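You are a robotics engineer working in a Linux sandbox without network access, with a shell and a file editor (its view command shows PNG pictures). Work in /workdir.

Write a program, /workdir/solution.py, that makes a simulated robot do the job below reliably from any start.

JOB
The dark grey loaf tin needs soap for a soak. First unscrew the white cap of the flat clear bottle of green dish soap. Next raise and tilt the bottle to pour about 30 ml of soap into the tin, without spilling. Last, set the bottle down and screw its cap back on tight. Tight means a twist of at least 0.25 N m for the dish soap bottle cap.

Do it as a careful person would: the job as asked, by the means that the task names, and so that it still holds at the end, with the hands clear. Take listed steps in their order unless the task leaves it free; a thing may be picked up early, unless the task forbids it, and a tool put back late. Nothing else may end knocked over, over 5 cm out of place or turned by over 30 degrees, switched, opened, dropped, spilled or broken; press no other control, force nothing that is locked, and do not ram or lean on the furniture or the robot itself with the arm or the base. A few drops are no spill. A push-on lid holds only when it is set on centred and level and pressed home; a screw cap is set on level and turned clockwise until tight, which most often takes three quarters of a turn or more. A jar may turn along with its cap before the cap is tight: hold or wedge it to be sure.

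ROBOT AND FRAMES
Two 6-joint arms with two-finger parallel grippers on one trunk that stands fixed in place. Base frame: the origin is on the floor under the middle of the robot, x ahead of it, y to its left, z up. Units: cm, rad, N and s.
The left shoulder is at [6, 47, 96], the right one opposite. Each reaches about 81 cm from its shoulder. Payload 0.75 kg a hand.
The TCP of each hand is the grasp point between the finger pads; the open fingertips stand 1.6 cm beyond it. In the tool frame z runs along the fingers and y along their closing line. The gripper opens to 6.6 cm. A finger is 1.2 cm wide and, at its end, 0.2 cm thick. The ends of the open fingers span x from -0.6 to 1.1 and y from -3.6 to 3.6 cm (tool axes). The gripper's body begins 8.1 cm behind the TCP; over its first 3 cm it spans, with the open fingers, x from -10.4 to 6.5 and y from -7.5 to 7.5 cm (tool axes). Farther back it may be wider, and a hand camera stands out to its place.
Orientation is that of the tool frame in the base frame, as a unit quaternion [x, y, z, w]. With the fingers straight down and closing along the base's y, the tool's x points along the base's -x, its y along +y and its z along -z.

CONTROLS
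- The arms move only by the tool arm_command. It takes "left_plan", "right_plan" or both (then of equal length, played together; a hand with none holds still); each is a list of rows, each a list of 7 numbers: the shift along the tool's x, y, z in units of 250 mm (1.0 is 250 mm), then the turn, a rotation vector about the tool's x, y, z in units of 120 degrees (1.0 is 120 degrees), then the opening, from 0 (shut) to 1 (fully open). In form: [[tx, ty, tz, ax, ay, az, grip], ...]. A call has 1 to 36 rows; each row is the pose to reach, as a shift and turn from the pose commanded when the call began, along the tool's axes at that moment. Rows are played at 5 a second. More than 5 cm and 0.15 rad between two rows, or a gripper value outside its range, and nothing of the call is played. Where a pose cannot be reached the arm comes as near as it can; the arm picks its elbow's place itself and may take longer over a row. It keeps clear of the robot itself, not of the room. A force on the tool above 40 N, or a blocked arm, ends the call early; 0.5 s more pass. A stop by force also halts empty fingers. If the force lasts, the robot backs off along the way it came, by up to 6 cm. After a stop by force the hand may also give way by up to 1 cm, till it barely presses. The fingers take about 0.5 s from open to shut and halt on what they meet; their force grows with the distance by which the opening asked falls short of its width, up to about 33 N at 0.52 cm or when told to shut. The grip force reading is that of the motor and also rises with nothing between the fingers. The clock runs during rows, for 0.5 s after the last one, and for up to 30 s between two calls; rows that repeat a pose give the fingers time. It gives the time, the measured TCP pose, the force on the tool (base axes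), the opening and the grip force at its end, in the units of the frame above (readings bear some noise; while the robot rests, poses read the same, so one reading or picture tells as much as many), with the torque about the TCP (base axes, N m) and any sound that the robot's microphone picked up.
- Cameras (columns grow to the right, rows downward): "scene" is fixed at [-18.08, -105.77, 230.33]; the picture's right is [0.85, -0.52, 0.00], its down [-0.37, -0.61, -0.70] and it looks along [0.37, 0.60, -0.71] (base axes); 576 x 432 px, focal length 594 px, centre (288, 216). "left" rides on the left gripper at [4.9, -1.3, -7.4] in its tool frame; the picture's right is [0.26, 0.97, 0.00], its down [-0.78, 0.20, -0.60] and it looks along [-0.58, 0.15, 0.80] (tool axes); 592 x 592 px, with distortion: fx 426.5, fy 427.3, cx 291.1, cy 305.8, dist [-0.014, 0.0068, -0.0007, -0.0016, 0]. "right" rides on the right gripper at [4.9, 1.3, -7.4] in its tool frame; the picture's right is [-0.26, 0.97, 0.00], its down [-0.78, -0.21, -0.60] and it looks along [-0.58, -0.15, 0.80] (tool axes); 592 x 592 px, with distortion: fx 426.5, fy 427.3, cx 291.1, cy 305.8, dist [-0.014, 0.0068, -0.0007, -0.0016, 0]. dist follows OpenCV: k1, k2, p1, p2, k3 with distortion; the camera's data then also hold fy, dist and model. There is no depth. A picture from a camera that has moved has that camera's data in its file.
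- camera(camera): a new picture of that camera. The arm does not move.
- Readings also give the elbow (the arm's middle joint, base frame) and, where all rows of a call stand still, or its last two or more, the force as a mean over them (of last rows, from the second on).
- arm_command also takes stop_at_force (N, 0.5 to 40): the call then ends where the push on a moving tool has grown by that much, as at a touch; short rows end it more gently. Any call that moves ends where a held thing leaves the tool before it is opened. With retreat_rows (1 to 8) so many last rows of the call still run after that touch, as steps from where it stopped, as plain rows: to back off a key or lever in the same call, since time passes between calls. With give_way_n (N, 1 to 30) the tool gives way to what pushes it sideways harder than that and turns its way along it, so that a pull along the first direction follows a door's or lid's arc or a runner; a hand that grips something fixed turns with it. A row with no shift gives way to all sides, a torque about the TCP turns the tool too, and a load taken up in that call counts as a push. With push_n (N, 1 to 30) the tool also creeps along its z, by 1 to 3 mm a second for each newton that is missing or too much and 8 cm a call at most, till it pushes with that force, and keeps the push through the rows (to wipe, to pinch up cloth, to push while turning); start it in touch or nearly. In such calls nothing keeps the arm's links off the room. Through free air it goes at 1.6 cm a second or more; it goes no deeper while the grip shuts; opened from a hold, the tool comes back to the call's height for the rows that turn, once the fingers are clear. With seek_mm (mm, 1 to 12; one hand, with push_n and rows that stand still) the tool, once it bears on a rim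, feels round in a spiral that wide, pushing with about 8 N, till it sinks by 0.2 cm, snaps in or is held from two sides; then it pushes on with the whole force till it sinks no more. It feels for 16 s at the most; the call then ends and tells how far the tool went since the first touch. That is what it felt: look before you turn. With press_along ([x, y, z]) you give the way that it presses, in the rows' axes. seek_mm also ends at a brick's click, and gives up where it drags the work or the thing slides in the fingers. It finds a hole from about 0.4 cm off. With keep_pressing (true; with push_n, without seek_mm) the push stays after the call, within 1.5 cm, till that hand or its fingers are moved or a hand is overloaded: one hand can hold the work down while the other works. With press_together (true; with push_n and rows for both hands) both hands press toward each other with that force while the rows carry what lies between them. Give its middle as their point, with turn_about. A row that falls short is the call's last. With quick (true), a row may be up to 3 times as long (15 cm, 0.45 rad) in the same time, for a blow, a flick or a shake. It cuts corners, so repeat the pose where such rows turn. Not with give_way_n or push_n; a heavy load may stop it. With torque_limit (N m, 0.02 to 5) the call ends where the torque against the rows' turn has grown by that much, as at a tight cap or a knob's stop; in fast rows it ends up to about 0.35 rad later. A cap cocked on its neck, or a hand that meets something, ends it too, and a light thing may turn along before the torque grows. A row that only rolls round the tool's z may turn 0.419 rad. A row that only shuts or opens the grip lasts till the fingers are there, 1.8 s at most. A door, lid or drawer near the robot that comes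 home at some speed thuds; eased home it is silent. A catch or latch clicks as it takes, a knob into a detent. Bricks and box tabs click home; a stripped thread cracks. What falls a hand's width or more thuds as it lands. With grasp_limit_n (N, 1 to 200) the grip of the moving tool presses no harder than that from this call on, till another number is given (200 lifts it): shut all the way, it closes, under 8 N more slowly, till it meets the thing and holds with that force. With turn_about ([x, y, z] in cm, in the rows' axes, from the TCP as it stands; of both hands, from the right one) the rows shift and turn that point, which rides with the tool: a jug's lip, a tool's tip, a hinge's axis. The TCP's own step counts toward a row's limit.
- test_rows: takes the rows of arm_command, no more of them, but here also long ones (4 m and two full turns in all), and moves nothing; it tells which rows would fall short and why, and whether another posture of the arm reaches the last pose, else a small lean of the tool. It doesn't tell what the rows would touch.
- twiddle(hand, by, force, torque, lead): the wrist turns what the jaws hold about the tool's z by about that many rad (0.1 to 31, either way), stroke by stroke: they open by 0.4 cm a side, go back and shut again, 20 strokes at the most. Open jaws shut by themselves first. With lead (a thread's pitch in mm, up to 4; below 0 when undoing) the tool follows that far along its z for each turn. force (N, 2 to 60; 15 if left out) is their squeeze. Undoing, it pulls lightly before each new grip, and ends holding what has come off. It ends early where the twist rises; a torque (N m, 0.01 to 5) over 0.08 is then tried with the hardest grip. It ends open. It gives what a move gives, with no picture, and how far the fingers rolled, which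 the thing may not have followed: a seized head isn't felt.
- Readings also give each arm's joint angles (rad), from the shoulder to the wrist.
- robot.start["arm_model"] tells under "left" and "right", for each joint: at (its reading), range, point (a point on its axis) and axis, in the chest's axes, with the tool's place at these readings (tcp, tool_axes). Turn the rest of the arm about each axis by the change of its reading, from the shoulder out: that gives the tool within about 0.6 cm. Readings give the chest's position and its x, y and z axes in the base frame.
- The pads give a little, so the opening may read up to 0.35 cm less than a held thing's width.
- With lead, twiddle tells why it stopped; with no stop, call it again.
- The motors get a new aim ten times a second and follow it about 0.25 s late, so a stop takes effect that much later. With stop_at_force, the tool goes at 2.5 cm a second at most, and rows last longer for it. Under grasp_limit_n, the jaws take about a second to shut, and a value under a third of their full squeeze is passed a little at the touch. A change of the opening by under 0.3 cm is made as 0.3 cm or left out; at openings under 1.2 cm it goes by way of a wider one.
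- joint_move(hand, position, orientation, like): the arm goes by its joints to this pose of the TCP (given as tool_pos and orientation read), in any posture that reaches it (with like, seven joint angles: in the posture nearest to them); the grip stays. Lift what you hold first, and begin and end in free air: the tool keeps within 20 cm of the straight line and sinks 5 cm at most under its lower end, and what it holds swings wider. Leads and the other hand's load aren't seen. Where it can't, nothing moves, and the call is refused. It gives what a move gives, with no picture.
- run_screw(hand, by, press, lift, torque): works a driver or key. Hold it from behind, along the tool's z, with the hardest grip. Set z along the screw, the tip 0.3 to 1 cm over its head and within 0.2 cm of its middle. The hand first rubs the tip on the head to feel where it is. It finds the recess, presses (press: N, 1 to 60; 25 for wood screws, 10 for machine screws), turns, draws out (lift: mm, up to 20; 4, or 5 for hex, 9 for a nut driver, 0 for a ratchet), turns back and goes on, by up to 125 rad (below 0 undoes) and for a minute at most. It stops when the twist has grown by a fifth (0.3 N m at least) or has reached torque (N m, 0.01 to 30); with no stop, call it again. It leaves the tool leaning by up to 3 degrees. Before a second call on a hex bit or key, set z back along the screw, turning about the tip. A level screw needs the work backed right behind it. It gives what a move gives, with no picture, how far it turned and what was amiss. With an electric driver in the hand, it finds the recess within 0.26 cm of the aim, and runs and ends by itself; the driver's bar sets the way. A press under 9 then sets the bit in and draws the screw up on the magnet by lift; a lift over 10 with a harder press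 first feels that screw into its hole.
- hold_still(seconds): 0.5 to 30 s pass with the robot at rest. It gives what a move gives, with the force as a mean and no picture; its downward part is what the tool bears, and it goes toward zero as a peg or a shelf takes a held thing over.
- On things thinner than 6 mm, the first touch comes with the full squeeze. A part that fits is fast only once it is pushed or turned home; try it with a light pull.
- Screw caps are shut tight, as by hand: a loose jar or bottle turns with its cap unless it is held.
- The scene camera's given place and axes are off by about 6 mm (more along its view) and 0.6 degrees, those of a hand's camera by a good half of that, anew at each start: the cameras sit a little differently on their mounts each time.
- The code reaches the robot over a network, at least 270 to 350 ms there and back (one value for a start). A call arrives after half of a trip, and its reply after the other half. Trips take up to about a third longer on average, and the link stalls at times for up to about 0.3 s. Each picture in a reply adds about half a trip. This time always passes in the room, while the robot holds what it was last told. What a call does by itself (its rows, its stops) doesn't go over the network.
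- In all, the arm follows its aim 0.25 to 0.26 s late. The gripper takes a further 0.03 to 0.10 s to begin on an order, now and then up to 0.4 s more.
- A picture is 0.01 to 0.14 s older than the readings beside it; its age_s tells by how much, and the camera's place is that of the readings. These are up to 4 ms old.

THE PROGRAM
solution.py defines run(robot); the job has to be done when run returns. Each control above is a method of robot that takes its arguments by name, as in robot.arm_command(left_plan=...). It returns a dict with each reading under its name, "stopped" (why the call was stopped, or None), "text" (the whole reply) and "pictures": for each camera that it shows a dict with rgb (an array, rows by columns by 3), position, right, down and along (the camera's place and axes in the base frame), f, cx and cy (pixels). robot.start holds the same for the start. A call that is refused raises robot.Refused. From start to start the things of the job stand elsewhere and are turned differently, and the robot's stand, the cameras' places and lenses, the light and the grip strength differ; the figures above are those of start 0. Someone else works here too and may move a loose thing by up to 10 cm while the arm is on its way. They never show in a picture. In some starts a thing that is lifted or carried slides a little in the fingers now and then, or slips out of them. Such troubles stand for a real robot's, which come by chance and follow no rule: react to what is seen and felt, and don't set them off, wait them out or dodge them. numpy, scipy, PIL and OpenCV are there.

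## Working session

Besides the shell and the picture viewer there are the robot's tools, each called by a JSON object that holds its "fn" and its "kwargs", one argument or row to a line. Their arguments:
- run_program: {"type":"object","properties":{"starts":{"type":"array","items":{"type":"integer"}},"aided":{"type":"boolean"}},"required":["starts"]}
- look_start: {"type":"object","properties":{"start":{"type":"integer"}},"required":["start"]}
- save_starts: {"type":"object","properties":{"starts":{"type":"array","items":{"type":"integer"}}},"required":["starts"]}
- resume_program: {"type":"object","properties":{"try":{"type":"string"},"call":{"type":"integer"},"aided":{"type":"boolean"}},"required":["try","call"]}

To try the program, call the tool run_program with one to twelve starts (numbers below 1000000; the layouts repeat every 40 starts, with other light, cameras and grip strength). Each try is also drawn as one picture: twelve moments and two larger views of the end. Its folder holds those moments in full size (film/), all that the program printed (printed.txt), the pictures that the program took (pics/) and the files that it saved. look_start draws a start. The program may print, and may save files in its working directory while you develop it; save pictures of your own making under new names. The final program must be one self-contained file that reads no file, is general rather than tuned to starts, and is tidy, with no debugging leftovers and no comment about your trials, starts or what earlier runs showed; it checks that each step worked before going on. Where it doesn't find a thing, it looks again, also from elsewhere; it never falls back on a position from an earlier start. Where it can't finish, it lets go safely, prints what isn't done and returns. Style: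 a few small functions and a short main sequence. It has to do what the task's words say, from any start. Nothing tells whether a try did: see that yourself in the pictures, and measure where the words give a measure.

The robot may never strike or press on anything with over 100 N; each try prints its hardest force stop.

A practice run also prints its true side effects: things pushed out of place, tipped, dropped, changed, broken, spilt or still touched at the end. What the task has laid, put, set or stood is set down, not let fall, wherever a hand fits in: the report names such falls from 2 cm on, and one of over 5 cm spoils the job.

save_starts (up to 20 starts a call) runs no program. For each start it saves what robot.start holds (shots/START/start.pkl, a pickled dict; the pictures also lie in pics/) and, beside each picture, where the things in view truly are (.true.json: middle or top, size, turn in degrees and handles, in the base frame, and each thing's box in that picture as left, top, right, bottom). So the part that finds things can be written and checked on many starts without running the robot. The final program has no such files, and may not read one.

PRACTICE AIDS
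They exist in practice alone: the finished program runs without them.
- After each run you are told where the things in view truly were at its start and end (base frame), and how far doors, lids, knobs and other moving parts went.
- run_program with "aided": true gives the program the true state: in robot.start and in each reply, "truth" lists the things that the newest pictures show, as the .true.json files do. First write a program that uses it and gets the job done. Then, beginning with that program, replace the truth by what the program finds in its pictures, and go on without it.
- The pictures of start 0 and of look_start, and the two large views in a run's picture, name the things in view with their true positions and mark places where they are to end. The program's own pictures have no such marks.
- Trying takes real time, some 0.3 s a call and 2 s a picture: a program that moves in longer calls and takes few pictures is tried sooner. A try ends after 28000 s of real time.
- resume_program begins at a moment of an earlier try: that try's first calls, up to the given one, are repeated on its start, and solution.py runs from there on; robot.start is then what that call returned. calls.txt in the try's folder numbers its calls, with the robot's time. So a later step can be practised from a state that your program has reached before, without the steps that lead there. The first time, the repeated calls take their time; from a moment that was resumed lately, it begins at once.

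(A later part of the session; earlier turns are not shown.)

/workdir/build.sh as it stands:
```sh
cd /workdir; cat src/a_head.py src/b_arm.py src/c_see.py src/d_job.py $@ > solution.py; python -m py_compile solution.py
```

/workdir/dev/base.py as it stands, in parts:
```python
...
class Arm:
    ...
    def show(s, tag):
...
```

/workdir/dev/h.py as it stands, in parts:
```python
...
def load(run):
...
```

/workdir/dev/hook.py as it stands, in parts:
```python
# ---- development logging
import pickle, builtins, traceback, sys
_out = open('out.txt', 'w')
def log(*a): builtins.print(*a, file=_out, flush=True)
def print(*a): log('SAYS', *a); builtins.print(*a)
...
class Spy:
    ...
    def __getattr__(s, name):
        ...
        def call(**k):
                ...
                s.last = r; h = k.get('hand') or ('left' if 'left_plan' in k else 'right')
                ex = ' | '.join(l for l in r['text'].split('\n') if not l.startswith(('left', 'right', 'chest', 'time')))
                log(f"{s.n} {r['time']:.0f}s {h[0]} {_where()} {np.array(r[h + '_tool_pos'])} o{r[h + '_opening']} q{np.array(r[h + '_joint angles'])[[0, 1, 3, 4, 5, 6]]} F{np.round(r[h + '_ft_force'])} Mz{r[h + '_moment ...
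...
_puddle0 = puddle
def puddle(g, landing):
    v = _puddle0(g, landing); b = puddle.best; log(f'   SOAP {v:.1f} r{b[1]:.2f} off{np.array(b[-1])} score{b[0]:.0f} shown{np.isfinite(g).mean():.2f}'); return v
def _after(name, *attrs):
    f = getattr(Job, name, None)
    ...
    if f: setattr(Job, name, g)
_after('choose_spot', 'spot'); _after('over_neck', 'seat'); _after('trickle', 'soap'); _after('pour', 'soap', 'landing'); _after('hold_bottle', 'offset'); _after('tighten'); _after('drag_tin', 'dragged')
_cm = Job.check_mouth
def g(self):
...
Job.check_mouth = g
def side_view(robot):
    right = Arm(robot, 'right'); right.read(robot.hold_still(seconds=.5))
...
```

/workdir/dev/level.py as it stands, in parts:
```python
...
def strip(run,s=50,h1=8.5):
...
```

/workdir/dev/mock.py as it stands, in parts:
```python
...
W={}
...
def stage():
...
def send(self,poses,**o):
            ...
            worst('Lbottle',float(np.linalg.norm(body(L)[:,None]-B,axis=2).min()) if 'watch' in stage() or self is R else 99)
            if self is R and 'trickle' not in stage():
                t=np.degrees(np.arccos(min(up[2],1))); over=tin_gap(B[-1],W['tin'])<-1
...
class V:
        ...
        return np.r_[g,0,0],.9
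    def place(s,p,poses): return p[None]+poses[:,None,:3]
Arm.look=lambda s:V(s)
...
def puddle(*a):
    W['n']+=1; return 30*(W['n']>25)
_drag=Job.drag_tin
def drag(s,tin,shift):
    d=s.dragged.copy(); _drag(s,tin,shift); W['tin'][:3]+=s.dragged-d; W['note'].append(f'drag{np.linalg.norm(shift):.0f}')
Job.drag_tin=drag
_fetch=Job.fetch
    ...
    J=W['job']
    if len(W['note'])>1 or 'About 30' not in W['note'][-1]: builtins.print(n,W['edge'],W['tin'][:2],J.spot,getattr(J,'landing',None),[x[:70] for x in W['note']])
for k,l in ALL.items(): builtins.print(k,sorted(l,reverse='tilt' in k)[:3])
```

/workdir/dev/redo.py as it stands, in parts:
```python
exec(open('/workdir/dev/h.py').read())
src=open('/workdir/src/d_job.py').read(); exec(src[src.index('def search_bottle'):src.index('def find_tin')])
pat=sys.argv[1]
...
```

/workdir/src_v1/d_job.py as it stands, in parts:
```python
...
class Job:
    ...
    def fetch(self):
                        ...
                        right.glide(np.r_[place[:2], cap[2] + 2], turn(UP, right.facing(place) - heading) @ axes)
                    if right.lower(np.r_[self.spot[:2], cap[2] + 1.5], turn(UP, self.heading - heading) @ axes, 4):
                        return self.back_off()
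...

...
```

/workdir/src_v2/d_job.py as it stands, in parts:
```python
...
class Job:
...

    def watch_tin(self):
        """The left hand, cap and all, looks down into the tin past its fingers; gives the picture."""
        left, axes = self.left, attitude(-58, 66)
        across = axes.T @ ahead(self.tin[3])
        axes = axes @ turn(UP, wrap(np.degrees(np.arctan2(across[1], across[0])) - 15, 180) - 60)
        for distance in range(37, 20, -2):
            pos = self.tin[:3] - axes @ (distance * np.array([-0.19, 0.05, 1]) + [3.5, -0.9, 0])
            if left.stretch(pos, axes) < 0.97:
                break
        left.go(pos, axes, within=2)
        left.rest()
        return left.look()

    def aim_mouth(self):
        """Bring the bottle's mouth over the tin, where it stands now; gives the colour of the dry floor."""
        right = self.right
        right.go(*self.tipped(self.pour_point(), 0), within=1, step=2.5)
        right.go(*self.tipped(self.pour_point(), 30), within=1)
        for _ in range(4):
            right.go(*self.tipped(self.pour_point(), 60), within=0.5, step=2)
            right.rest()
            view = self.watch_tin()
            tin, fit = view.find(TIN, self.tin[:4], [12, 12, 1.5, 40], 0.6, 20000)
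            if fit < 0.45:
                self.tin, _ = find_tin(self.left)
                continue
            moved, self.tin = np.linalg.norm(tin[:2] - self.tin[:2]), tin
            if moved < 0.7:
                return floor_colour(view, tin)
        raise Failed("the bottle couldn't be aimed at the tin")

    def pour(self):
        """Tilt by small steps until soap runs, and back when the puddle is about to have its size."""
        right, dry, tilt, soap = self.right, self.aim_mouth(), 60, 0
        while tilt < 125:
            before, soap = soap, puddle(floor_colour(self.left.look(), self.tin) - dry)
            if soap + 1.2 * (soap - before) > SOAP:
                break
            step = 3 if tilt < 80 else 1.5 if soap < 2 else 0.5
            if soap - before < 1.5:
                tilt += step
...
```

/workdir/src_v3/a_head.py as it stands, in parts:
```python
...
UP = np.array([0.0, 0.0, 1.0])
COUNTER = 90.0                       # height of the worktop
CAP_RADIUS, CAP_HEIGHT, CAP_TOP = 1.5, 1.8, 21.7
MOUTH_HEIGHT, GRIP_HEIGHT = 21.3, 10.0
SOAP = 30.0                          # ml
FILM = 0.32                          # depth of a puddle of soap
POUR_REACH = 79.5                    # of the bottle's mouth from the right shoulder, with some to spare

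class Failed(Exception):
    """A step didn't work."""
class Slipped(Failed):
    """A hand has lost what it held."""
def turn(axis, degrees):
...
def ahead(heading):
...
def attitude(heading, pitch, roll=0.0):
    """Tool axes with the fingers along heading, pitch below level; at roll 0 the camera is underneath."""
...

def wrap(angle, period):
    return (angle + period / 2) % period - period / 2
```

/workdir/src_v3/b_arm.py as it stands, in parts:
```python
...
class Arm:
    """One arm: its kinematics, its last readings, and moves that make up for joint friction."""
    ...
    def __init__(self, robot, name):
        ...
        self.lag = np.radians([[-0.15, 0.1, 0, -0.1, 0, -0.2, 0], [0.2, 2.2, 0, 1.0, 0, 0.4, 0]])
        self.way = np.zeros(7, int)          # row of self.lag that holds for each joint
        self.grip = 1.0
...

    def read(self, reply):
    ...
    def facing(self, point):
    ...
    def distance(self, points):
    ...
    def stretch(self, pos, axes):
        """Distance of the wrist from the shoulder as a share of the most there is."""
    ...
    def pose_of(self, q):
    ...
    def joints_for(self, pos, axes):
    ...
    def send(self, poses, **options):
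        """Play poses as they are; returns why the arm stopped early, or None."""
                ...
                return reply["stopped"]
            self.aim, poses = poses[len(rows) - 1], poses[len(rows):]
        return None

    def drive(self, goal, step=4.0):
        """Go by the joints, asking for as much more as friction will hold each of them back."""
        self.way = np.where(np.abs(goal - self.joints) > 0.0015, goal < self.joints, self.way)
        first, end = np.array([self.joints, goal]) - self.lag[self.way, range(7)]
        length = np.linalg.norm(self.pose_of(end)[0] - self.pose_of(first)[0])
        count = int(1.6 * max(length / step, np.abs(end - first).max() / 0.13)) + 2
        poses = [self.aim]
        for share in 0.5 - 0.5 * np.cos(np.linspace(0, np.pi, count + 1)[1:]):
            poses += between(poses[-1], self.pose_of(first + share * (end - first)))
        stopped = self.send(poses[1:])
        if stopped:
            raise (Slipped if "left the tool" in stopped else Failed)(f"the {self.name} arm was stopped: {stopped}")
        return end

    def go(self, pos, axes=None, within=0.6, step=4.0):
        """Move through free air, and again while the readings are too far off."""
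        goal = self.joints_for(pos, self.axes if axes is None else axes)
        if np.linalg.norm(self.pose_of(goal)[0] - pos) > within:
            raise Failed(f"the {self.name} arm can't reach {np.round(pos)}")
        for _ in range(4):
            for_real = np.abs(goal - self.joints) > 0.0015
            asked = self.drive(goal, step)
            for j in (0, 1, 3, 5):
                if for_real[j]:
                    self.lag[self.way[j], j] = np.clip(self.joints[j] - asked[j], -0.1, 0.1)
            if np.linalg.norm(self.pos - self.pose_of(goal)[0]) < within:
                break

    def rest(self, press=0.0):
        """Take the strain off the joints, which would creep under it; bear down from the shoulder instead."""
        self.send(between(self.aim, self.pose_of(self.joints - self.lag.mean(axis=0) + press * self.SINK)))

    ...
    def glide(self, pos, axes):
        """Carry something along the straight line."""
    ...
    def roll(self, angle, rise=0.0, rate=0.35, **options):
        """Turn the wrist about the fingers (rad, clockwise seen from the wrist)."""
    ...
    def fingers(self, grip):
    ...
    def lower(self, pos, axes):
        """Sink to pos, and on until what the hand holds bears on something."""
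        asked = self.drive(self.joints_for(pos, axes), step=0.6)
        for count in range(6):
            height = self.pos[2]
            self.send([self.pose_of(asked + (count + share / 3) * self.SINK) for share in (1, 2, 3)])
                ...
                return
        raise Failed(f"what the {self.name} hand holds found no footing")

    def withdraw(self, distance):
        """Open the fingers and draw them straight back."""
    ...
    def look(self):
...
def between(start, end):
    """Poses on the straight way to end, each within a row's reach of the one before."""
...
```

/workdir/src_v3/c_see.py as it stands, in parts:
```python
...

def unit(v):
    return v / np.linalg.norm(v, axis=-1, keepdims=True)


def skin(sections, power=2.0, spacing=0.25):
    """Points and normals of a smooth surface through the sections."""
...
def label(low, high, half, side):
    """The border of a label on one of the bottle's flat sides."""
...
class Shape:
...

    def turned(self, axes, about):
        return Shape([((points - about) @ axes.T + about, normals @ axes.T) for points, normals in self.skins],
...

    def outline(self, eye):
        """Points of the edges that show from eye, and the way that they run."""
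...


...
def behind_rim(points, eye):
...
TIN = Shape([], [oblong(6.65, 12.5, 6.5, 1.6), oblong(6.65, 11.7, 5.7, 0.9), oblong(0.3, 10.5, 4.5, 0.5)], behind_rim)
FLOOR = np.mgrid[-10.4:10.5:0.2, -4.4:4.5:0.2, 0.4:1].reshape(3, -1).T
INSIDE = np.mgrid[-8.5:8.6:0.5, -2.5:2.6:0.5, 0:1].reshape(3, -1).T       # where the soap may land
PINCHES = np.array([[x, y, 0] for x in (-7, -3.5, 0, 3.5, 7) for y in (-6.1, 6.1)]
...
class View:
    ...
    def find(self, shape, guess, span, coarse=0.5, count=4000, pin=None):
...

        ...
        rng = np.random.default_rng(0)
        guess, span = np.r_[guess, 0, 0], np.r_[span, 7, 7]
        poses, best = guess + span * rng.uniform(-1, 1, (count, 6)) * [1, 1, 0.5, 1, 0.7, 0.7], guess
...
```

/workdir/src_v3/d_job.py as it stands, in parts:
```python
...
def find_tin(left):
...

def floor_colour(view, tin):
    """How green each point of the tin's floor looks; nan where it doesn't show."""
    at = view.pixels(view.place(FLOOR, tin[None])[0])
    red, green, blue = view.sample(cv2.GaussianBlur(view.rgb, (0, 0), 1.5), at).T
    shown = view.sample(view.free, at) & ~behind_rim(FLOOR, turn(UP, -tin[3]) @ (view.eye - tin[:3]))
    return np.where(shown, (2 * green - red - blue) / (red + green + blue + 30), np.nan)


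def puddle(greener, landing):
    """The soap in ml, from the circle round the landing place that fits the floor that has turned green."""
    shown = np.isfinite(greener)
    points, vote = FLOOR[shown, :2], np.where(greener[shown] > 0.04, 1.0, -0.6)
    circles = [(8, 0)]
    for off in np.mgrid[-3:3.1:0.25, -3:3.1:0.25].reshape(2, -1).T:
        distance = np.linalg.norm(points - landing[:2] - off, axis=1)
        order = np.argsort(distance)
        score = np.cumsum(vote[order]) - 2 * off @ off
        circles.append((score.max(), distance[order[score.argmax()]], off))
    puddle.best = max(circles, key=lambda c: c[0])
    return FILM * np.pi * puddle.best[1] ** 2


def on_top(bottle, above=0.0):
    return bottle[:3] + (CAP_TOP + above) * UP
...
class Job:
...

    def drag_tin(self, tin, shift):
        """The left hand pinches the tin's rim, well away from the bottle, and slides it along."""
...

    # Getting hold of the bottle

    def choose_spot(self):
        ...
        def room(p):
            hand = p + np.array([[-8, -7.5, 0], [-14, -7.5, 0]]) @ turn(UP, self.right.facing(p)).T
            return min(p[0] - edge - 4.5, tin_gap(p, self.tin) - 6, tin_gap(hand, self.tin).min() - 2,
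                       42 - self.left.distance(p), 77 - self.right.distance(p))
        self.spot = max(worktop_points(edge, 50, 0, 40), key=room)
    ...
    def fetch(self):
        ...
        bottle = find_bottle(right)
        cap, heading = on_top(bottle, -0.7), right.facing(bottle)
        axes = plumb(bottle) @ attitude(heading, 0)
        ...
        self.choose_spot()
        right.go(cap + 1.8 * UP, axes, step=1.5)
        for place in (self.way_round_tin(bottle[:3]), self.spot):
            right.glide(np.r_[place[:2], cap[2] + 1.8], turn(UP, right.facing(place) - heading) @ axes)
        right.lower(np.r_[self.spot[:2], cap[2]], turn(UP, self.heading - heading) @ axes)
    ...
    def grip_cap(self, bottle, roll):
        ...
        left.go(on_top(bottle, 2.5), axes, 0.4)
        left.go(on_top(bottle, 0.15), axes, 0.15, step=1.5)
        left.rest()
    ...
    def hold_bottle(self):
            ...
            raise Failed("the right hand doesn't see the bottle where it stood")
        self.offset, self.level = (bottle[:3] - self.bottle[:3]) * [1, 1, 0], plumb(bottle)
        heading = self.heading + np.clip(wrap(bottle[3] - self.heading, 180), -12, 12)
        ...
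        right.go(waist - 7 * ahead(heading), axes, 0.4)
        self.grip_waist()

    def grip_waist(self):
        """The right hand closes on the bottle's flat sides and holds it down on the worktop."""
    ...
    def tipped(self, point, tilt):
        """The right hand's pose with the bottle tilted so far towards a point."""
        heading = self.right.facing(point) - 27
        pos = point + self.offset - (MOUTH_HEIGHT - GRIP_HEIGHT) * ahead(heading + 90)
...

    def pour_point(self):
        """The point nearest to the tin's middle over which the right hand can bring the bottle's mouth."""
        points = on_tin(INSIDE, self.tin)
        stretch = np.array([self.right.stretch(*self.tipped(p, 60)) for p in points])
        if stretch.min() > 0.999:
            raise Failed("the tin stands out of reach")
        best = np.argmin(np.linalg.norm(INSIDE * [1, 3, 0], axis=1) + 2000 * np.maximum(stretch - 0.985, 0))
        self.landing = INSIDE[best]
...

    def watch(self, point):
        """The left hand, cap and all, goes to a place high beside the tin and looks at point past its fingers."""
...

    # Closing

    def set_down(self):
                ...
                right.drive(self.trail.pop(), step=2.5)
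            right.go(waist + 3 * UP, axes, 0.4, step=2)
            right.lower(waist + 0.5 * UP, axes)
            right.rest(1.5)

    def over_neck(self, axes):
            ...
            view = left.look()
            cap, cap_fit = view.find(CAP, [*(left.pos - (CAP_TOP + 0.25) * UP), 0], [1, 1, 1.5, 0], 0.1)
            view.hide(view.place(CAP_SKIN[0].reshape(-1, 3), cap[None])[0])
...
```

```bash
cd /workdir && python - <<'E'
import re
def edit(f, pairs):
    s=open(f).read()
    for a,b in pairs:
        if isinstance(a,tuple):
            i=s.index(a[0]); j=s.index(a[1],i); s=s[:i]+b+s[j:]
        else:
            assert s.count(a)==1,(f,a,s.count(a)); s=s.replace(a,b)
    open(f,'w').write(s)
open('dev/ed.py','w').write('''def edit(f, pairs):
    f='/workdir/'+f; s=open(f).read()
    for a,b in pairs:
        if isinstance(a,tuple):
            i=s.index(a[0]); j=s.index(a[1],i); s=s[:i]+b+s[j:]
        else:
            assert s.count(a)==1,(f,a,s.count(a)); s=s.replace(a,b)
    open(f,'w').write(s)
''')
edit('src/a_head.py',[
("MOUTH_HEIGHT, GRIP_HEIGHT = 21.3, 10.0","MOUTH_HEIGHT, WAIST_HEIGHT = 21.3, 13.0"),
("CAP_RADIUS, CAP_HEIGHT, CAP_TOP = 1.5, 1.8, 21.7","CAP_HEIGHT, CAP_TOP = 1.8, 21.7"),
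("FILM = 0.32  ","FILM = 0.27  "),
("POUR_REACH = 79.5  ","READY = 70                           # tilt of the bottle at which no soap runs yet\nPOUR_REACH = 78.5  "),
("def wrap(angle, period):","def unit(v):\n    return v / (np.linalg.norm(v, axis=-1, keepdims=True) + 1e-12)\n\n\ndef wrap(angle, period):"),
])
edit('src/c_see.py',[
("def unit(v):\n    return v / np.linalg.norm(v, axis=-1, keepdims=True)\n\n\n",""),
(("    def turned(self","    def outline("),""),
("FLOOR = np.mgrid[-10.4:10.5:0.2, -4.4:4.5:0.2, 0.4:1].reshape(3, -1).T","FLOOR = np.mgrid[-10.4:10.5:0.2, -4.4:4.5:0.2, 0.4:1].T[0]"),
("np.r_[span, 7, 7]","np.r_[span, 8, 8]"),
])
edit('src/b_arm.py',[
("        self.way = np.zeros(7, int) ","        self.limits = np.transpose(robot.start[\"arm_model\"][name][\"range\"]) * 0.99\n        self.limits[0, 3] = self.CRANK + 0.06\n        self.way = np.zeros(7, int) "),
("""            self.aim, poses = poses[len(rows) - 1], poses[len(rows):]
""","""            if "out of reach" in reply["text"]:      # the pose that the rows count from is no longer known
                self.aim = (self.pos, self.axes)
                self.read(self.robot.joint_move(hand=self.name, position=self.pos.tolist(), like=self.joints.tolist(),
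                                                orientation=reply[self.name + "_orientation"]))
                return "out of reach"
            self.aim, poses = poses[len(rows) - 1], poses[len(rows):]
"""),
(("    def drive(self","        for _ in range(4):\n            for_real"),'''    def drive(self, goal, step=4.0):
        """Go by the joints, asking for as much more as friction will hold each of them back."""
        for _ in range(4):
            self.way = np.where(np.abs(goal - self.joints) > 0.0015, goal < self.joints, self.way)
            first, end = np.clip([self.joints, goal] - self.lag[self.way, range(7)], *self.limits)
            length = np.linalg.norm(self.pose_of(end)[0] - self.pose_of(first)[0])
            count = int(1.6 * max(length / step, np.abs(end - first).max() / 0.13)) + 2
            poses = [self.aim]
            for share in 0.5 - 0.5 * np.cos(np.linspace(0, np.pi, count + 1)[1:]):
                poses += between(poses[-1], self.pose_of(first + share * (end - first)))
            stopped = self.send(poses[1:])
            if not stopped:
                return end
            if "left the tool" in stopped:
                raise Slipped(f"the {self.name} hand lost what it held")
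            if "force" in stopped and self.stretch(self.pos, self.axes) < 0.91:
                break                                # only a stretched arm reads its friction as such a force
            step /= 2
        raise Failed(f"the {self.name} arm was stopped: {stopped}")

    def go(self, pos, axes=None, within=0.6, step=4.0):
        """Move through free air, and again while the readings are too far off; lean outward if the reach needs it."""
        axes = self.axes if axes is None else axes
        outward = unit(np.cross(axes[:, 2], pos - self.shoulder))
        goals = [np.clip(self.joints_for(pos, turn(outward, lean) @ axes), *self.limits) for lean in range(9)]
        goal = min(goals, key=lambda q: round(np.linalg.norm(self.pose_of(q)[0] - pos), 1))
        if np.linalg.norm(self.pose_of(goal)[0] - pos) > within:
            raise Failed(f"the {self.name} arm can't reach {np.round(pos)}")
'''),
("self.pose_of(self.joints - self.lag.mean(axis=0) + press * self.SINK)))","self.pose_of(np.clip(easy, *self.limits))))"),
("        self.send(between(self.aim, self.pose_of(np.clip(easy","        easy = self.joints - self.lag.mean(axis=0) + press * self.SINK\n        self.send(between(self.aim, self.pose_of(np.clip(easy"),
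(("        for count in range(6):\n            height","        raise Failed(f\"what the"),'''        for count in range(8):
            height = self.pos[2]
            stopped = self.send([self.pose_of(asked + (count + share / 3) * self.SINK) for share in (1, 2, 3)])
            if stopped or height - self.pos[2] < 0.3:
                return
'''),
])
edit('src/d_job.py',[
(("def floor_colour(","def on_top("),'''def floor_colour(view, tin):
    """The logarithm of the colours on the tin's floor; nan where it doesn't show."""
    at = view.pixels(view.place(FLOOR.reshape(-1, 3), tin[None])).reshape(FLOOR.shape[:2])
    shown = view.sample(view.free, at) & ~behind_rim(FLOOR, turn(UP, -tin[3]) @ (view.eye - tin[:3]))
    return np.where(shown[..., None], np.log(view.sample(cv2.GaussianBlur(view.rgb, (0, 0), 1), at) + 10), np.nan)


def puddle(change):
    """The soap in ml, from the part of the floor that has turned green or gleams beside the green."""
    green, light = change @ [-0.5, 1, -0.5] > 0.06, change[..., 0]
    parts, count = ndimage.label(ndimage.binary_opening(green, iterations=2))
    if not count:
        return 0.0
    sizes = np.bincount(parts.ravel()) * (np.arange(count + 1) > 0)
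    gleam = light > np.nanmedian(light[~green]) + 0.14
    wet = ndimage.binary_dilation(sizes[parts] > 0.15 * sizes.max(), iterations=10, mask=green | gleam).astype(np.uint8)
    cv2.fillConvexPoly(wet, cv2.convexHull(cv2.findNonZero(wet)), 1)
    nearest_shown = ndimage.distance_transform_edt(np.isnan(light), return_distances=False, return_indices=True)
    return FILM * 0.2 ** 2 * wet[tuple(nearest_shown)].sum()


'''),
(("    def drag_tin(self","    # Getting hold"),'''    def drag_tin(self, shift):
        """The left hand pinches the tin's rim, well away from the bottle, and slides it along."""
        left, tin = self.left, self.tin
        rims, walls = on_tin(PINCHES * [1, 1, 0] + 6.2 * UP, tin), tin[3] + PINCHES[:, 2]
        room = 57 - np.maximum(left.distance(rims), left.distance(rims + shift))
        if self.spot is not None:
            room = np.minimum(room, np.linalg.norm((rims - self.spot)[:, :2], axis=1) - 15)
        best = np.argmax(room - 0.9 * np.maximum(room, 0) - [2 * abs(ahead(wall) @ unit(shift)) for wall in walls])
        rim, heading = rims[best], left.facing(rims[best])
        axes = plumb(tin) @ attitude(heading, 80, wrap(heading - walls[best], 180))
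        try:
            left.go(rim - 20 * axes[:, 2], axes, 8)
            left.go(rim - 6 * axes[:, 2], axes, 1)
            left.go(rim, axes, 0.5, step=1.5)
            if left.fingers(0) > 0.15:
                left.glide(rim + shift, axes)
        except Failed as trouble:
            print("The tin wasn't moved:", trouble)
        left.withdraw(7)
        left.go(left.pos - 13 * left.axes[:, 2], within=8)
        self.tin, _ = find_tin(left)
        moved = (self.tin - tin)[:3] * [1, 1, 0]
        self.dragged += moved if np.linalg.norm(moved) < np.linalg.norm(shift) + 3 else shift

    def pull_tin(self, reach):
        """Draw the tin nearer if the bottle's mouth wouldn't get well over it."""
        self.tin, _ = find_tin(self.left)
        for _ in range(4):
            short = self.right.distance(on_tin(INSIDE, self.tin)).min() - reach
            if short > 0:
                self.drag_tin(-(short + 1.5) * ahead(self.right.facing(self.tin)))

    def return_tin(self):
        """Slide the tin back if it has been drawn far."""
        for _ in range(4):
            if np.linalg.norm(self.dragged) > 3.3:
                self.tin, _ = find_tin(self.left)
                self.drag_tin(unit(self.dragged) - self.dragged)
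        self.park()

'''),
("""            return min(p[0] - edge - 4.5, tin_gap(p, self.tin) - 6, tin_gap(hand, self.tin).min() - 2,
                       42 - self.left.distance(p), 77 - self.right.distance(p))""",
"""            return min(2 * (p[0] - edge - 4.5), tin_gap(p, self.tin) - 6, tin_gap(hand, self.tin).min() - 2,
                       42 - self.left.distance(p), 75.5 - self.right.distance(p))"""),
("on_top(bottle, -0.7), right.facing","on_top(bottle, -0.95), right.facing"),
("right.go(cap + 1.8 * UP, axes, step=1.5)","right.go(cap + 1.5 * UP, axes, 0.4, step=1.5)"),
("cap[2] + 1.8]","cap[2] + 1.5]"),
("on_top(bottle, 0.15), axes, 0.15","on_top(bottle, -0.5), axes, 0.15"),
(("        self.offset, self.level = (bottle","        self.grip_waist()\n\n    def grip_waist"),'''        self.offset, self.level = (bottle - self.bottle)[:3] * [1, 1, 0], plumb(bottle)
        waist, axes = self.stand = bottle[:3] + WAIST_HEIGHT * UP, self.level @ attitude(self.heading, 0)
        right.go(on_top(bottle, 2.5) - 8 * ahead(self.heading), axes, 1)
        right.go(waist - 7 * ahead(self.heading), axes, 0.4)
'''),
(("        heading = self.right.facing(point) - 27","    def pour_point"),'''        heading = self.right.facing(point) - 25
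        pos = point + self.offset - (COUNTER + MOUTH_HEIGHT - self.stand[0][2]) * ahead(heading + 90)
        pos[2] = COUNTER + np.interp(tilt, [30, READY], [WAIST_HEIGHT + 11, 18.5])
        return pos, self.level @ attitude(heading, 0, -tilt)

'''),
("self.tipped(p, 60)","self.tipped(p, READY)"),
(("        best = np.argmin(np.linalg.norm(INSIDE","    def watch("),"        return points[np.argmin(np.linalg.norm(INSIDE * [1, 3, 0], axis=1) + 2000 * np.maximum(stretch - 0.985, 0))]\n\n"),
(("    def watch(self","    # Closing"),'''    def watch_tin(self):
        """The left hand, cap and all, goes to a place high beside the tin and looks at it past its fingers."""
        left, heading = self.left, self.left.facing(self.tin) - 10
        for pitch in range(68, 40, -2):
            eye = self.tin[:3] + 3 * UP - 42 * attitude(heading, pitch)[:, 2]
            axes = attitude(heading, pitch, wrap(heading - self.tin[3] + 150, 180) - 60) @ PAST_FINGERS
            if left.stretch(eye - axes @ LEFT_CAMERA, axes) < 0.97:
                break
        left.go(eye - axes @ LEFT_CAMERA, axes, within=2)
        left.rest()
        return left.look()

    def aim_mouth(self):
        """Bring the bottle's mouth over the tin, where it stands now; gives a picture of that."""
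        for tilt in (0, 30):
            self.carry(*self.tipped(self.pour_point(), tilt))
        for _ in range(5):
            self.right.go(*self.tipped(self.pour_point(), READY), within=0.4, step=2)
            self.right.rest()
            view = self.watch_tin()
            tin, fit = view.find(TIN, self.tin[:4], [12, 12, 1.5, 40], 0.6, 20000)
            before, self.tin = self.tin, tin if fit > 0.5 else find_tin(self.left)[0]
            if fit > 0.5 and np.linalg.norm((tin - before)[:2]) < 1:
                return view
        raise Failed("the bottle couldn't be aimed at the tin")

    def pour(self):
        """Dip the bottle's mouth again and again, deeper while little runs, until the puddle has its size."""
        self.raise_bottle()
        first, tilt = self.aim_mouth(), READY + 10
        while tilt < 125:
            self.right.roll(-np.radians(tilt - READY), rate=0.12)
            self.right.roll(np.radians(tilt - READY), rate=0.12)
            view = self.left.look()
            then, now = (v.match(TIN, self.tin, self.tin[None], 3)[0, 0] for v in (first, view))
            if now < 0.4 * then:
                raise Failed("the tin is no longer where it stood")
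            before, self.soap = self.soap, puddle(floor_colour(view, self.tin) - floor_colour(first, self.tin))
            gain, missing = self.soap - before, SOAP - self.soap
            if missing < 1 + max(gain, 0) / 2:
                return
            tilt += 2.5 if self.soap < 0.5 else np.clip((min(missing, 5) - gain) / 3, -1, 1.2)
        raise Failed("too little soap came out")

'''),
("""            right.go(waist + 3 * UP, axes, 0.4, step=2)
            right.lower(waist + 0.5 * UP, axes)
            right.rest(1.5)
""","""            right.go(waist + 4 * UP, axes, 0.4, step=2)
            right.lower(waist + 2 * UP, axes)
            right.rest()
            self.grip_waist()
"""),
("(CAP_TOP + 0.25) * UP","(CAP_TOP - 0.2) * UP"),
])
edit('dev/hook.py',[
("l.startswith(('left', 'right', 'chest', 'time')))","re.match('(left|right)_|chest|time', l))"),
("import pickle, builtins","import re, pickle, builtins"),
(("def puddle(g, landing):","def _after("),'''def puddle(g):
    v = _puddle0(g); w = ndimage.binary_opening(g @ [-.5, 1, -.5] > .06, iterations=2); J = _JOB[0]; e = ''
    if v > .5:
        c = FLOOR[w].mean(0); d = on_tin(c, J.tin) - J.pour_point(); h = J.right.facing(J.tin) - 25
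        e = f'at{c[:2]} off{(d @ turn(UP, h + 90))[:2]}'
    log(f'   SOAP {v:.1f} {e} shown{np.isfinite(g).mean():.2f}'); return v
_JOB = [None]; _init0 = Job.__init__
def _init(self, robot): _init0(self, robot); _JOB[0] = self
Job.__init__ = _init
'''),
("_after('trickle', 'soap'); _after('pour', 'soap', 'landing')","_after('pour', 'soap')"),
(("_cm = Job.check_mouth","def side_view"),""),
])
s=open('dev/mock.py').read()
s=s.replace("'trickle' not in stage()","'roll<pour' not in stage()").replace("    def place(s,p,poses)","    def match(s,*a): return np.ones((2,1))\n    def place(s,p,poses)").replace("30*(W['n']>25)","30*(W['n']>12)")
a=s.index("def drag(s,tin,shift)"); b=s.index("Job.drag_tin=drag")
s=s[:a]+"def drag(s,shift):\n    W['tin'][:3]+=shift; _drag(s,shift); W['note'].append(f'drag{np.linalg.norm(shift):.0f}')\n"+s[b:]
s=s.replace("getattr(J,'landing',None),","")
open('dev/mock.py','w').write(s)
E
grep -n "GRIP_HEIGHT\|CAP_RADIUS" src/*.py; sed -n 1,6p runs/020_start18/pics/000_left.json | cut -c1-100; python -c "
import pickle; print(pickle.load(open('/workdir/shots/0/start.pkl','rb'))['text'][:700])"; python dev/mock.py 1 0
```

```text
{"position": [25.19, 45.7, 123.24], "right": [-0.2551, 0.967, -0.0003], "down": [0.7779, 0.2055, 0.5
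time: 0.0
left_tool_pos: [30.05, 47.0, 115.77]
left_orientation: [-0.001, 1.0, 0.001, -0.004]
left_ft_force: [-0.1, -0.2, -1.0]
left_moment: [-0.02, 0.0, 0.03]
left_opening: 6.6
left_finger_force: 0.1
left_joint angles: [0.002, -0.337, 0.0, 1.587, -0.002, 1.901, 0.0]
left_elbow: [1.7, 46.99, 126.32]
right_tool_pos: [30.05, -46.97, 115.84]
right_orientation: [-0.002, 1.0, 0.0, -0.003]
right_ft_force: [0.2, 0.9, -0.5]
right_moment: [0.0, 0.02, -0.01]
right_opening: 6.6
right_finger_force: 0.0
right_joint angles: [0.0, -0.337, 0.0, 1.583, 0.0, 1.901, -0.003]
right_elbow: [1.69, -46.99, 126.29]
chest position: [-0.01, 0.0, 95.99]
chest axes: [[1.0, 0.0, 0.0], [0.0, 1.0, 0.0], [0.0, 0.0, 1.0]]
9 25.0 [51.1 25.6] [32.  19.5 90. ] ['drag2', 'About 30 ml of 30 ml are in the tin; the cap is tight.']
17 35.0 [66.4 21.3] [39.5 21.  90. ] ['drag8', 'drag7', 'About 30 ml of 30 ml are in the tin; the cap is tight.']
30 25.0 [50.5 24.2] [30.5 15.5 90. ] ['drag3', 'About 30 ml of 30 ml are in the tin; the cap is tight.']
37 25.0 [51.  21.8] [30.5 22.5 90. ] ['drag2', 'About 30 ml of 30 ml are in the tin; the cap is tight.']
lim [(0.03, 10, 'overview<find_bottle<fetch<fetch<open_bottle'), (0.03, 13, 'overview<find_bottle<fetch<fetch<open_bottle'), (0.03, 38, 'overview<find_tin<pull_tin')]
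LR [(4.17, 0, 'grip_cap<unscrew<open_bottle'), (4.17, 3, 'grip_cap<unscrew<open_bottle'), (4.17, 19, 'grip_cap<unscrew<open_bottle')]
handtin [(0.9, 1, 'roll<pour'), (0.9, 2, 'roll<pour'), (0.9, 3, 'roll<pour')]
handB [(3.06, 17, 'drag_tin<drag<return_tin'), (14.67, 18, 'overview<find_bottle<fetch<fetch<open_bottle'), (15.09, 39, 'overview<find_bottle<fetch<fetch<open_bottle')]
Lbottle [(13.75, 37, 'roll<pour'), (13.87, 3, 'watch_tin<aim_mouth<pour'), (13.9, 11, 'roll<pour')]
tilt [(20.38, 39, 'set_down<close_bottle'), (17.9, 31, 'set_down<close_bottle'), (17.83, 4, 'set_down<close_bottle')]
tiltmax [(70.0, 39, 'rest<aim_mouth<pour'), (70.0, 38, 'aim_mouth<pour'), (70.0, 37, 'rest<aim_mouth<pour')]
Btin [(3.08, 24, 'carry<raise_bottle<pour'), (3.19, 38, 'carry<raise_bottle<pour'), (3.76, 37, 'carry<raise_bottle<pour')]
sight [(54.38, 16, 'find<aim_mouth<pour'), (54.38, 39, 'find<aim_mouth<pour'), (56.27, 29, 'find<aim_mouth<pour')]
```

```bash
cd /workdir && sed -i 's/\[WAIST_HEIGHT + 11, 18.5\]/[WAIST_HEIGHT + 11, 19.2]/' src/d_job.py && python - <<'E'
import pickle,types
for f in ('a_head','b_arm'): exec(open(f'src/{f}.py').read())
np.set_printoptions(precision=2,suppress=True,linewidth=170)
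for n in (0,10,13,38):
    st=pickle.load(open(f'shots/{n}/start.pkl','rb')); r=types.SimpleNamespace(start=st)
    for nm,h,p in (('left',-35,38),('right',36,32)):
        a=Arm(r,nm); axes=attitude(h,p,165); pos=a.shoulder + 23 * ahead(h) + 50.5 * UP + a.HAND * axes[:, 2]
        print(n,nm,a.joints,a.joints_for(pos,axes), a.pos, st['chest position'])
E
```

```text
0 left [ 0.   -0.34  0.    1.59 -0.    1.9   0.  ] [ 0.61 -0.18  0.    1.02 -0.    1.39 -2.88] [ 30.05  47.   115.77] [-0.01, 0.0, 95.99]
0 right [ 0.   -0.34  0.    1.58  0.    1.9  -0.  ] [ 0.63 -0.18  0.    1.02  0.    1.28  2.88] [ 30.05 -46.97 115.84] [-0.01, 0.0, 95.99]
10 left [-0.   -0.34  0.    1.59  0.    1.9  -0.  ] [ 0.61 -0.18  0.    1.02 -0.    1.39 -2.88] [ 30.02  46.99 115.83] [0.0, 0.02, 96.01]
10 right [0.85 0.11 0.   0.86 0.   2.18 0.85] [ 0.63 -0.18  0.    1.02  0.    1.28  2.88] [ 28.26 -21.45 122.08] [0.0, 0.02, 96.01]
13 left [-0.   -0.34  0.    1.58  0.    1.9  -0.01] [ 0.61 -0.18  0.    1.02 -0.    1.39 -2.88] [ 30.07  47.04 115.85] [0.01, 0.01, 96.0]
13 right [0.86 0.15 0.   0.81 0.   2.19 0.85] [ 0.63 -0.18  0.    1.02  0.    1.28  2.88] [ 28.74 -20.78 122.01] [0.01, 0.01, 96.0]
38 left [ 0.85  0.09  0.    0.89 -0.    2.17  0.85] [ 0.61 -0.18  0.    1.02 -0.    1.39 -2.88] [ 27.89  21.92 122.16] [0.01, -0.0, 96.01]
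38 right [ 0.   -0.34  0.    1.58 -0.    1.9   0.  ] [ 0.63 -0.18  0.    1.02  0.    1.28  2.88] [ 30.06 -47.04 115.84] [0.01, -0.0, 96.01]
```

```bash
cd /workdir && cat > dev/sum.py <<'E'
import sys,re,glob
for d in sorted(glob.glob(f'/workdir/runs/{sys.argv[1]}_start*'),key=lambda d:int(d.split('start')[-1])):
    L=[re.sub(r'\s+',' ',l).replace('[ ','[').replace(' ]',']').strip() for l in open(d+'/out.txt')]; o=[]
    fits={}; soap=[]
    for i,l in enumerate(L):
        if l.startswith('FIT'):
            w=l.split(); fits.setdefault(w[1],[]).append(float(w[2]))
            if 'MISS' in l and float(w[2])>.47: o.append(f'MISS({w[1]} {w[2]} {L[i-1].split()[1]})')
        elif l.startswith('SEARCH'): o.append(l[7:]+'@'+L[i-2].split()[1])
        elif l.startswith('SAYS') and 'About' not in l: o.append('"'+l[5:110]+'"')
        elif l.startswith('SOAP'): soap.append(l)
        elif l.startswith('NOTE pour') or ('broken off' in l):
            wet=[s for s in soap if 'off' in s]; f=next((s for s in wet if float(s.split()[1])>2),'')
            o.append(f"dry{len(soap)-len(wet)} "+','.join(str(round(float(s.split()[1]))) for s in wet)+' '+re.sub(r'(\.\d)\d',r'\1',' '.join(f.split()[2:]))); soap=[]
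        elif l.startswith('NOTE drag') or 'tighten False' in l: o.append(l[5:])
        elif ('stopped' in l and 'torque' not in l) or 'out of reach' in l: o.append('STOP '+' '.join(l.split()[:4])+' '+l[l.index('stopped') if 'stopped' in l else l.index('out of'):][14:90])
        elif 'Traceback' in l: o.append('EXC')
    calls=[l for l in L if re.match(r'\d+ \d+s',l)]
    n=lambda p:sum(p in l for l in calls)
    tq=[re.search(r'Mz(\S+)',l).group(1) for l in calls if 'roll<tighten' in l and 'torque' in l]
    end=re.search(r'B\[.*?t\d+ C\[.*?t\d+',calls[-1]) if calls else None
    print(d.split('/')[-1][9:],calls[-1].split()[1] if calls else '',' '.join(f'{k[0]}{min(v):.2f}'.replace('0.','.') for k,v in fits.items()),f"stir{n('stir')} str{n('fingers<tighten')//2+1} Mz{','.join(tq).replace('-0','')}",re.sub(r'C\[[^,]*,[^,]*,','C[',end.group(0).replace(', ',',')) if end else '','|','; '.join(o))
E
sh build.sh dev/hook.py
```

```text
(no output)
```

{"fn": "run_program", "kwargs": {
  "starts": [16,31,37,17,10,38,24,3],
  "aided": true
}}

```text
start 16: the program ran to its end; ended at 436 s after 175 calls; force stops 1, the hardest at 40 N; side effects: none; picture: runs/024_start16/film.png
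truly, at the start (base frame, cm): dish soap bottle middle [69.1, -11.8, 100.7], turned -27.0 degrees; loaf tin middle [62.3, 14.7, 93.5], turned 73.0 degrees; dish brush middle [42.0, 80.0, 92.0], turned -90.0 degrees
truly, at the end (base frame, cm): dish soap bottle middle [46.2, 22.5, 100.7], turned 64.0 degrees; loaf tin middle [62.3, 14.7, 93.5], turned 73.0 degrees; dish soap bottle cap middle [46.2, 22.5, 111.1], turned -31.0 degrees; top drawer middle [57.5, 18.4, 77.4], slid to 0.0 (shut 0.0, open 42.0); used mug middle [81.0, 6.5, 94.7], turned -140.0 degrees; dish brush middle [42.0, 80.0, 92.0], turned -90.0 degrees
truly, parts that move: tap spout turns from 0 (shut) to -70 (open) degrees: 0 at the start, 0 to 0 on the way, 0 at the end; tap lever turns from 0 (shut) to 26 (open) degrees: 0 at the start, 0 to 0 on the way, 0 at the end; tap temperature collar turns from 0 (shut) to 88 (open) degrees: -0 at the start, -0 to -0 on the way, -0 at the end; top drawer slides from 0 (shut) to 420 (open) mm: 0 at the start, 0 to 0 on the way, 0 at the end; second drawer slides from 0 (shut) to 420 (open) mm: 0 at the start, 0 to 0 on the way, 0 at the end
The job is not finished: the cap didn't come off
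About 0 ml of 30 ml are in the tin; the cap is loose.

start 31: the program ran to its end; ended at 469 s after 213 calls; force stops 0; side effects: none; picture: runs/024_start31/film.png
truly, at the start (base frame, cm): dish soap bottle middle [56.3, -23.2, 100.7], turned -172.0 degrees; loaf tin middle [50.5, 10.0, 93.5], turned 115.0 degrees; dish brush middle [32.0, 70.0, 92.0], turned -90.0 degrees; dish soap bottle cap middle [56.3, -23.2, 110.8], turned -172.0 degrees; mug of coffee middle [59.0, 61.5, 94.7], turned -120.0 degrees; porridge bowl middle [60.5, 33.5, 93.4], turned -90.0 degrees; used fork middle [60.0, 46.0, 91.1], turned -6.0 degrees; greasy spoon middle [60.0, 51.0, 90.9], turned 3.0 degrees
truly, at the end (base frame, cm): dish soap bottle middle [29.9, 22.2, 100.7], turned -112.0 degrees; loaf tin middle [50.5, 10.0, 93.5], turned 115.0 degrees; dish soap bottle cap middle [29.9, 22.2, 110.8], turned 94.0 degrees; mug of coffee middle [59.0, 61.5, 94.7], turned -120.0 degrees
truly, parts that move: tap spout turns from 0 (shut) to -70 (open) degrees: 0 at the start, 0 to 0 on the way, 0 at the end; tap lever turns from 0 (shut) to 26 (open) degrees: 0 at the start, 0 to 0 on the way, 0 at the end; tap temperature collar turns from 0 (shut) to 88 (open) degrees: -0 at the start, -0 to -0 on the way, -0 at the end; top drawer slides from 0 (shut) to 420 (open) mm: 0 at the start, 0 to 0 on the way, 0 at the end
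About 30 ml of 30 ml are in the tin; the cap is tight.

start 37: the program ran to its end; ended at 525 s after 233 calls; force stops 0; side effects: none; picture: runs/024_start37/film.png
truly, at the start (base frame, cm): dish soap bottle middle [57.9, -1.5, 100.7], turned -76.0 degrees; loaf tin middle [52.0, 23.3, 93.5], turned 169.0 degrees; porridge bowl middle [60.5, 43.5, 93.4], turned -90.0 degrees; dish brush middle [32.0, 80.0, 92.0], turned -90.0 degrees; used fork middle [60.0, 56.0, 91.1], turned -6.0 degrees; greasy spoon middle [60.0, 61.0, 90.9], turned 3.0 degrees; mug of coffee middle [59.0, 71.5, 94.7], turned -120.0 degrees
truly, at the end (base frame, cm): dish soap bottle middle [35.0, 24.6, 100.7], turned -110.0 degrees; loaf tin middle [50.8, 22.1, 93.5], turned 174.0 degrees; dish soap bottle cap middle [35.0, 24.6, 110.8], turned 114.0 degrees; top drawer middle [47.5, 18.4, 77.4], slid to 0.0 (shut 0.0, open 42.0); dish brush middle [32.0, 80.0, 92.0], turned -90.0 degrees; porridge bowl middle [60.5, 43.5, 93.4], turned -90.0 degrees; used mug middle [71.0, 6.5, 94.7], turned -140.0 degrees
truly, parts that move: top drawer slides from 0 (shut) to 420 (open) mm: 0 at the start, 0 to 0 on the way, 0 at the end; second drawer slides from 0 (shut) to 420 (open) mm: 0 at the start, 0 to 0 on the way, 0 at the end; spray bottle trigger turns from 0 (shut) to 20 (open) degrees: -0 at the start, -0 to -0 on the way, -0 at the end
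About 29 ml of 30 ml are in the tin; the cap is tight.

start 17: the program ran to its end; ended at 577 s after 251 calls; force stops 0; side effects: none; picture: runs/024_start17/film.png
truly, at the start (base frame, cm): dish soap bottle middle [55.1, -4.9, 100.7], turned -15.0 degrees; loaf tin middle [67.1, 22.0, 93.5], turned -3.0 degrees; dish brush middle [42.0, 80.0, 92.0], turned -90.0 degrees
truly, at the end (base frame, cm): dish soap bottle middle [38.6, 25.2, 100.7], turned 64.0 degrees; loaf tin middle [66.6, 22.9, 93.5], turned 0.0 degrees; dish soap bottle cap middle [38.6, 25.2, 110.8], turned -95.0 degrees; top drawer middle [57.5, 18.4, 77.4], slid to 0.0 (shut 0.0, open 42.0); dish brush middle [42.0, 80.0, 92.0], turned -90.0 degrees
truly, parts that move: top drawer slides from 0 (shut) to 420 (open) mm: 0 at the start, 0 to 0 on the way, 0 at the end; kettle switch turns from 0 (shut) to 14 (open) degrees: 0 at the start, 0 to 0 on the way, 0 at the end; spray bottle trigger turns from 0 (shut) to 20 (open) degrees: -0 at the start, -0 to -0 on the way, -0 at the end
About 29 ml of 30 ml are in the tin; the cap is tight.

start 10: the program ran to its end; ended at 517 s after 225 calls; force stops 0; side effects: none; picture: runs/024_start10/film.png
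truly, at the start (base frame, cm): dish soap bottle middle [60.2, -20.9, 100.7], turned -99.0 degrees; loaf tin middle [57.6, 16.0, 93.5], turned 179.0 degrees; dish brush middle [32.0, 70.0, 92.0], turned -90.0 degrees; dish soap bottle cap middle [60.2, -20.9, 110.8], turned -99.0 degrees; mug of coffee middle [59.0, 61.5, 94.7], turned -120.0 degrees; porridge bowl middle [60.5, 33.5, 93.4], turned -90.0 degrees; used fork middle [60.0, 46.0, 91.1], turned -6.0 degrees; greasy spoon middle [60.0, 51.0, 90.9], turned 3.0 degrees
truly, at the end (base frame, cm): dish soap bottle middle [31.7, 19.9, 100.7], turned -115.0 degrees; loaf tin middle [57.6, 16.0, 93.5], turned 179.0 degrees; dish soap bottle cap middle [31.7, 19.9, 110.8], turned 126.0 degrees; top drawer middle [47.5, 8.4, 77.4], slid to 0.0 (shut 0.0, open 42.0)
truly, parts that move: tap spout turns from 0 (shut) to -70 (open) degrees: 0 at the start, 0 to 0 on the way, 0 at the end; tap lever turns from 0 (shut) to 26 (open) degrees: 0 at the start, 0 to 0 on the way, 0 at the end; tap temperature collar turns from 0 (shut) to 88 (open) degrees: -0 at the start, -0 to -0 on the way, -0 at the end; top drawer slides from 0 (shut) to 420 (open) mm: 0 at the start, 0 to 0 on the way, 0 at the end; spray bottle trigger turns from 0 (shut) to 20 (open) degrees: -0 at the start, -0 to -0 on the way, -0 at the end; kettle switch turns from 0 (shut) to 14 (open) degrees: 0 at the start, 0 to 0 on the way, 0 at the end
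About 28 ml of 30 ml are in the tin; the cap is tight.

start 38: the program ran to its end; ended at 567 s after 260 calls; force stops 0; side effects: none; picture: runs/024_start38/film.png
truly, at the start (base frame, cm): dish soap bottle middle [54.2, 3.9, 100.7], turned 88.0 degrees; loaf tin middle [51.3, 24.8, 93.5], turned 71.0 degrees; dish soap bottle cap middle [54.2, 3.9, 110.8], turned 89.0 degrees
truly, at the end (base frame, cm): dish soap bottle middle [31.1, 17.6, 100.7], turned 68.0 degrees; loaf tin middle [51.3, 24.8, 93.5], turned 71.0 degrees; dish soap bottle cap middle [31.1, 17.6, 110.8], turned -78.0 degrees; top drawer middle [47.5, 23.4, 77.4], slid to 0.0 (shut 0.0, open 42.0); porridge bowl middle [60.5, 48.5, 93.4], turned -90.0 degrees
truly, parts that move: tap spout turns from 0 (shut) to -70 (open) degrees: 0 at the start, 0 to 0 on the way, 0 at the end; top drawer slides from 0 (shut) to 420 (open) mm: 0 at the start, 0 to 0 on the way, 0 at the end; spray bottle trigger turns from 0 (shut) to 20 (open) degrees: -0 at the start, -0 to -0 on the way, -0 at the end
About 30 ml of 30 ml are in the tin; the cap is tight.

start 24: the program ran to its end; ended at 485 s after 207 calls; force stops 0; side effects: none; picture: runs/024_start24/film.png
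truly, at the start (base frame, cm): dish soap bottle middle [57.6, -14.1, 100.7], turned 131.0 degrees; loaf tin middle [50.2, 12.9, 93.5], turned 2.0 degrees; dish brush middle [32.0, 70.0, 92.0], turned -90.0 degrees; mug of coffee middle [59.0, 61.5, 94.7], turned -120.0 degrees; porridge bowl middle [60.5, 33.5, 93.4], turned -90.0 degrees; used fork middle [60.0, 46.0, 91.1], turned -6.0 degrees; greasy spoon middle [60.0, 51.0, 90.9], turned 3.0 degrees; dish soap bottle cap middle [57.6, -14.1, 110.8], turned 131.0 degrees
truly, at the end (base frame, cm): dish soap bottle middle [32.3, 15.7, 100.7], turned -112.0 degrees; loaf tin middle [50.2, 12.9, 93.5], turned 2.0 degrees; dish soap bottle cap middle [32.3, 15.7, 110.8], turned 92.0 degrees; dish brush middle [32.0, 70.0, 92.0], turned -90.0 degrees; top drawer middle [47.5, 8.4, 77.4], slid to 0.0 (shut 0.0, open 42.0)
truly, parts that move: top drawer slides from 0 (shut) to 420 (open) mm: 0 at the start, 0 to 0 on the way, 0 at the end; tap lever turns from 0 (shut) to 26 (open) degrees: 0 at the start, 0 to 0 on the way, 0 at the end; spray bottle trigger turns from 0 (shut) to 20 (open) degrees: -0 at the start, -0 to -0 on the way, -0 at the end
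About 30 ml of 30 ml are in the tin; the cap is tight.

start 3: the program ran to its end; ended at 578 s after 235 calls; force stops 0; side effects: none; picture: runs/024_start3/film.png
truly, at the start (base frame, cm): dish soap bottle middle [67.7, -16.9, 100.7], turned 115.0 degrees; loaf tin middle [58.3, 18.2, 93.5], turned -7.0 degrees; dish brush middle [37.0, 75.0, 92.0], turned -90.0 degrees; porridge bowl middle [65.5, 38.5, 93.4], turned -90.0 degrees
truly, at the end (base frame, cm): dish soap bottle middle [38.4, 24.3, 100.7], turned -110.0 degrees; loaf tin middle [54.2, 15.5, 93.5], turned -2.0 degrees; dish soap bottle cap middle [35.6, 35.2, 90.9], turned -150.0 degrees; top drawer middle [52.5, 13.4, 77.4], slid to 0.0 (shut 0.0, open 42.0); porridge bowl middle [65.5, 38.5, 93.4], turned -90.0 degrees; dish brush middle [37.0, 75.0, 92.0], turned -90.0 degrees
truly, parts that move: tap spout turns from 0 (shut) to -70 (open) degrees: 0 at the start, 0 to 0 on the way, 0 at the end; tap lever turns from 0 (shut) to 26 (open) degrees: 0 at the start, 0 to 0 on the way, 0 at the end; tap temperature collar turns from 0 (shut) to 88 (open) degrees: -0 at the start, -0 to -0 on the way, -0 at the end; top drawer slides from 0 (shut) to 420 (open) mm: 0 at the start, 0 to 0 on the way, 0 at the end; second drawer slides from 0 (shut) to 420 (open) mm: 0 at the start, 0 to 0 on the way, 0 at the end; spray bottle trigger turns from 0 (shut) to 20 (open) degrees: -0 at the start, -0 to -0 on the way, -0 at the end; kettle switch turns from 0 (shut) to 14 (open) degrees: 0 at the start, 0 to 0 on the way, 0 at the end
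The job is not finished: it found no way there; nothing moved
About 29 ml of 30 ml are in the tin; the cap is off.
```

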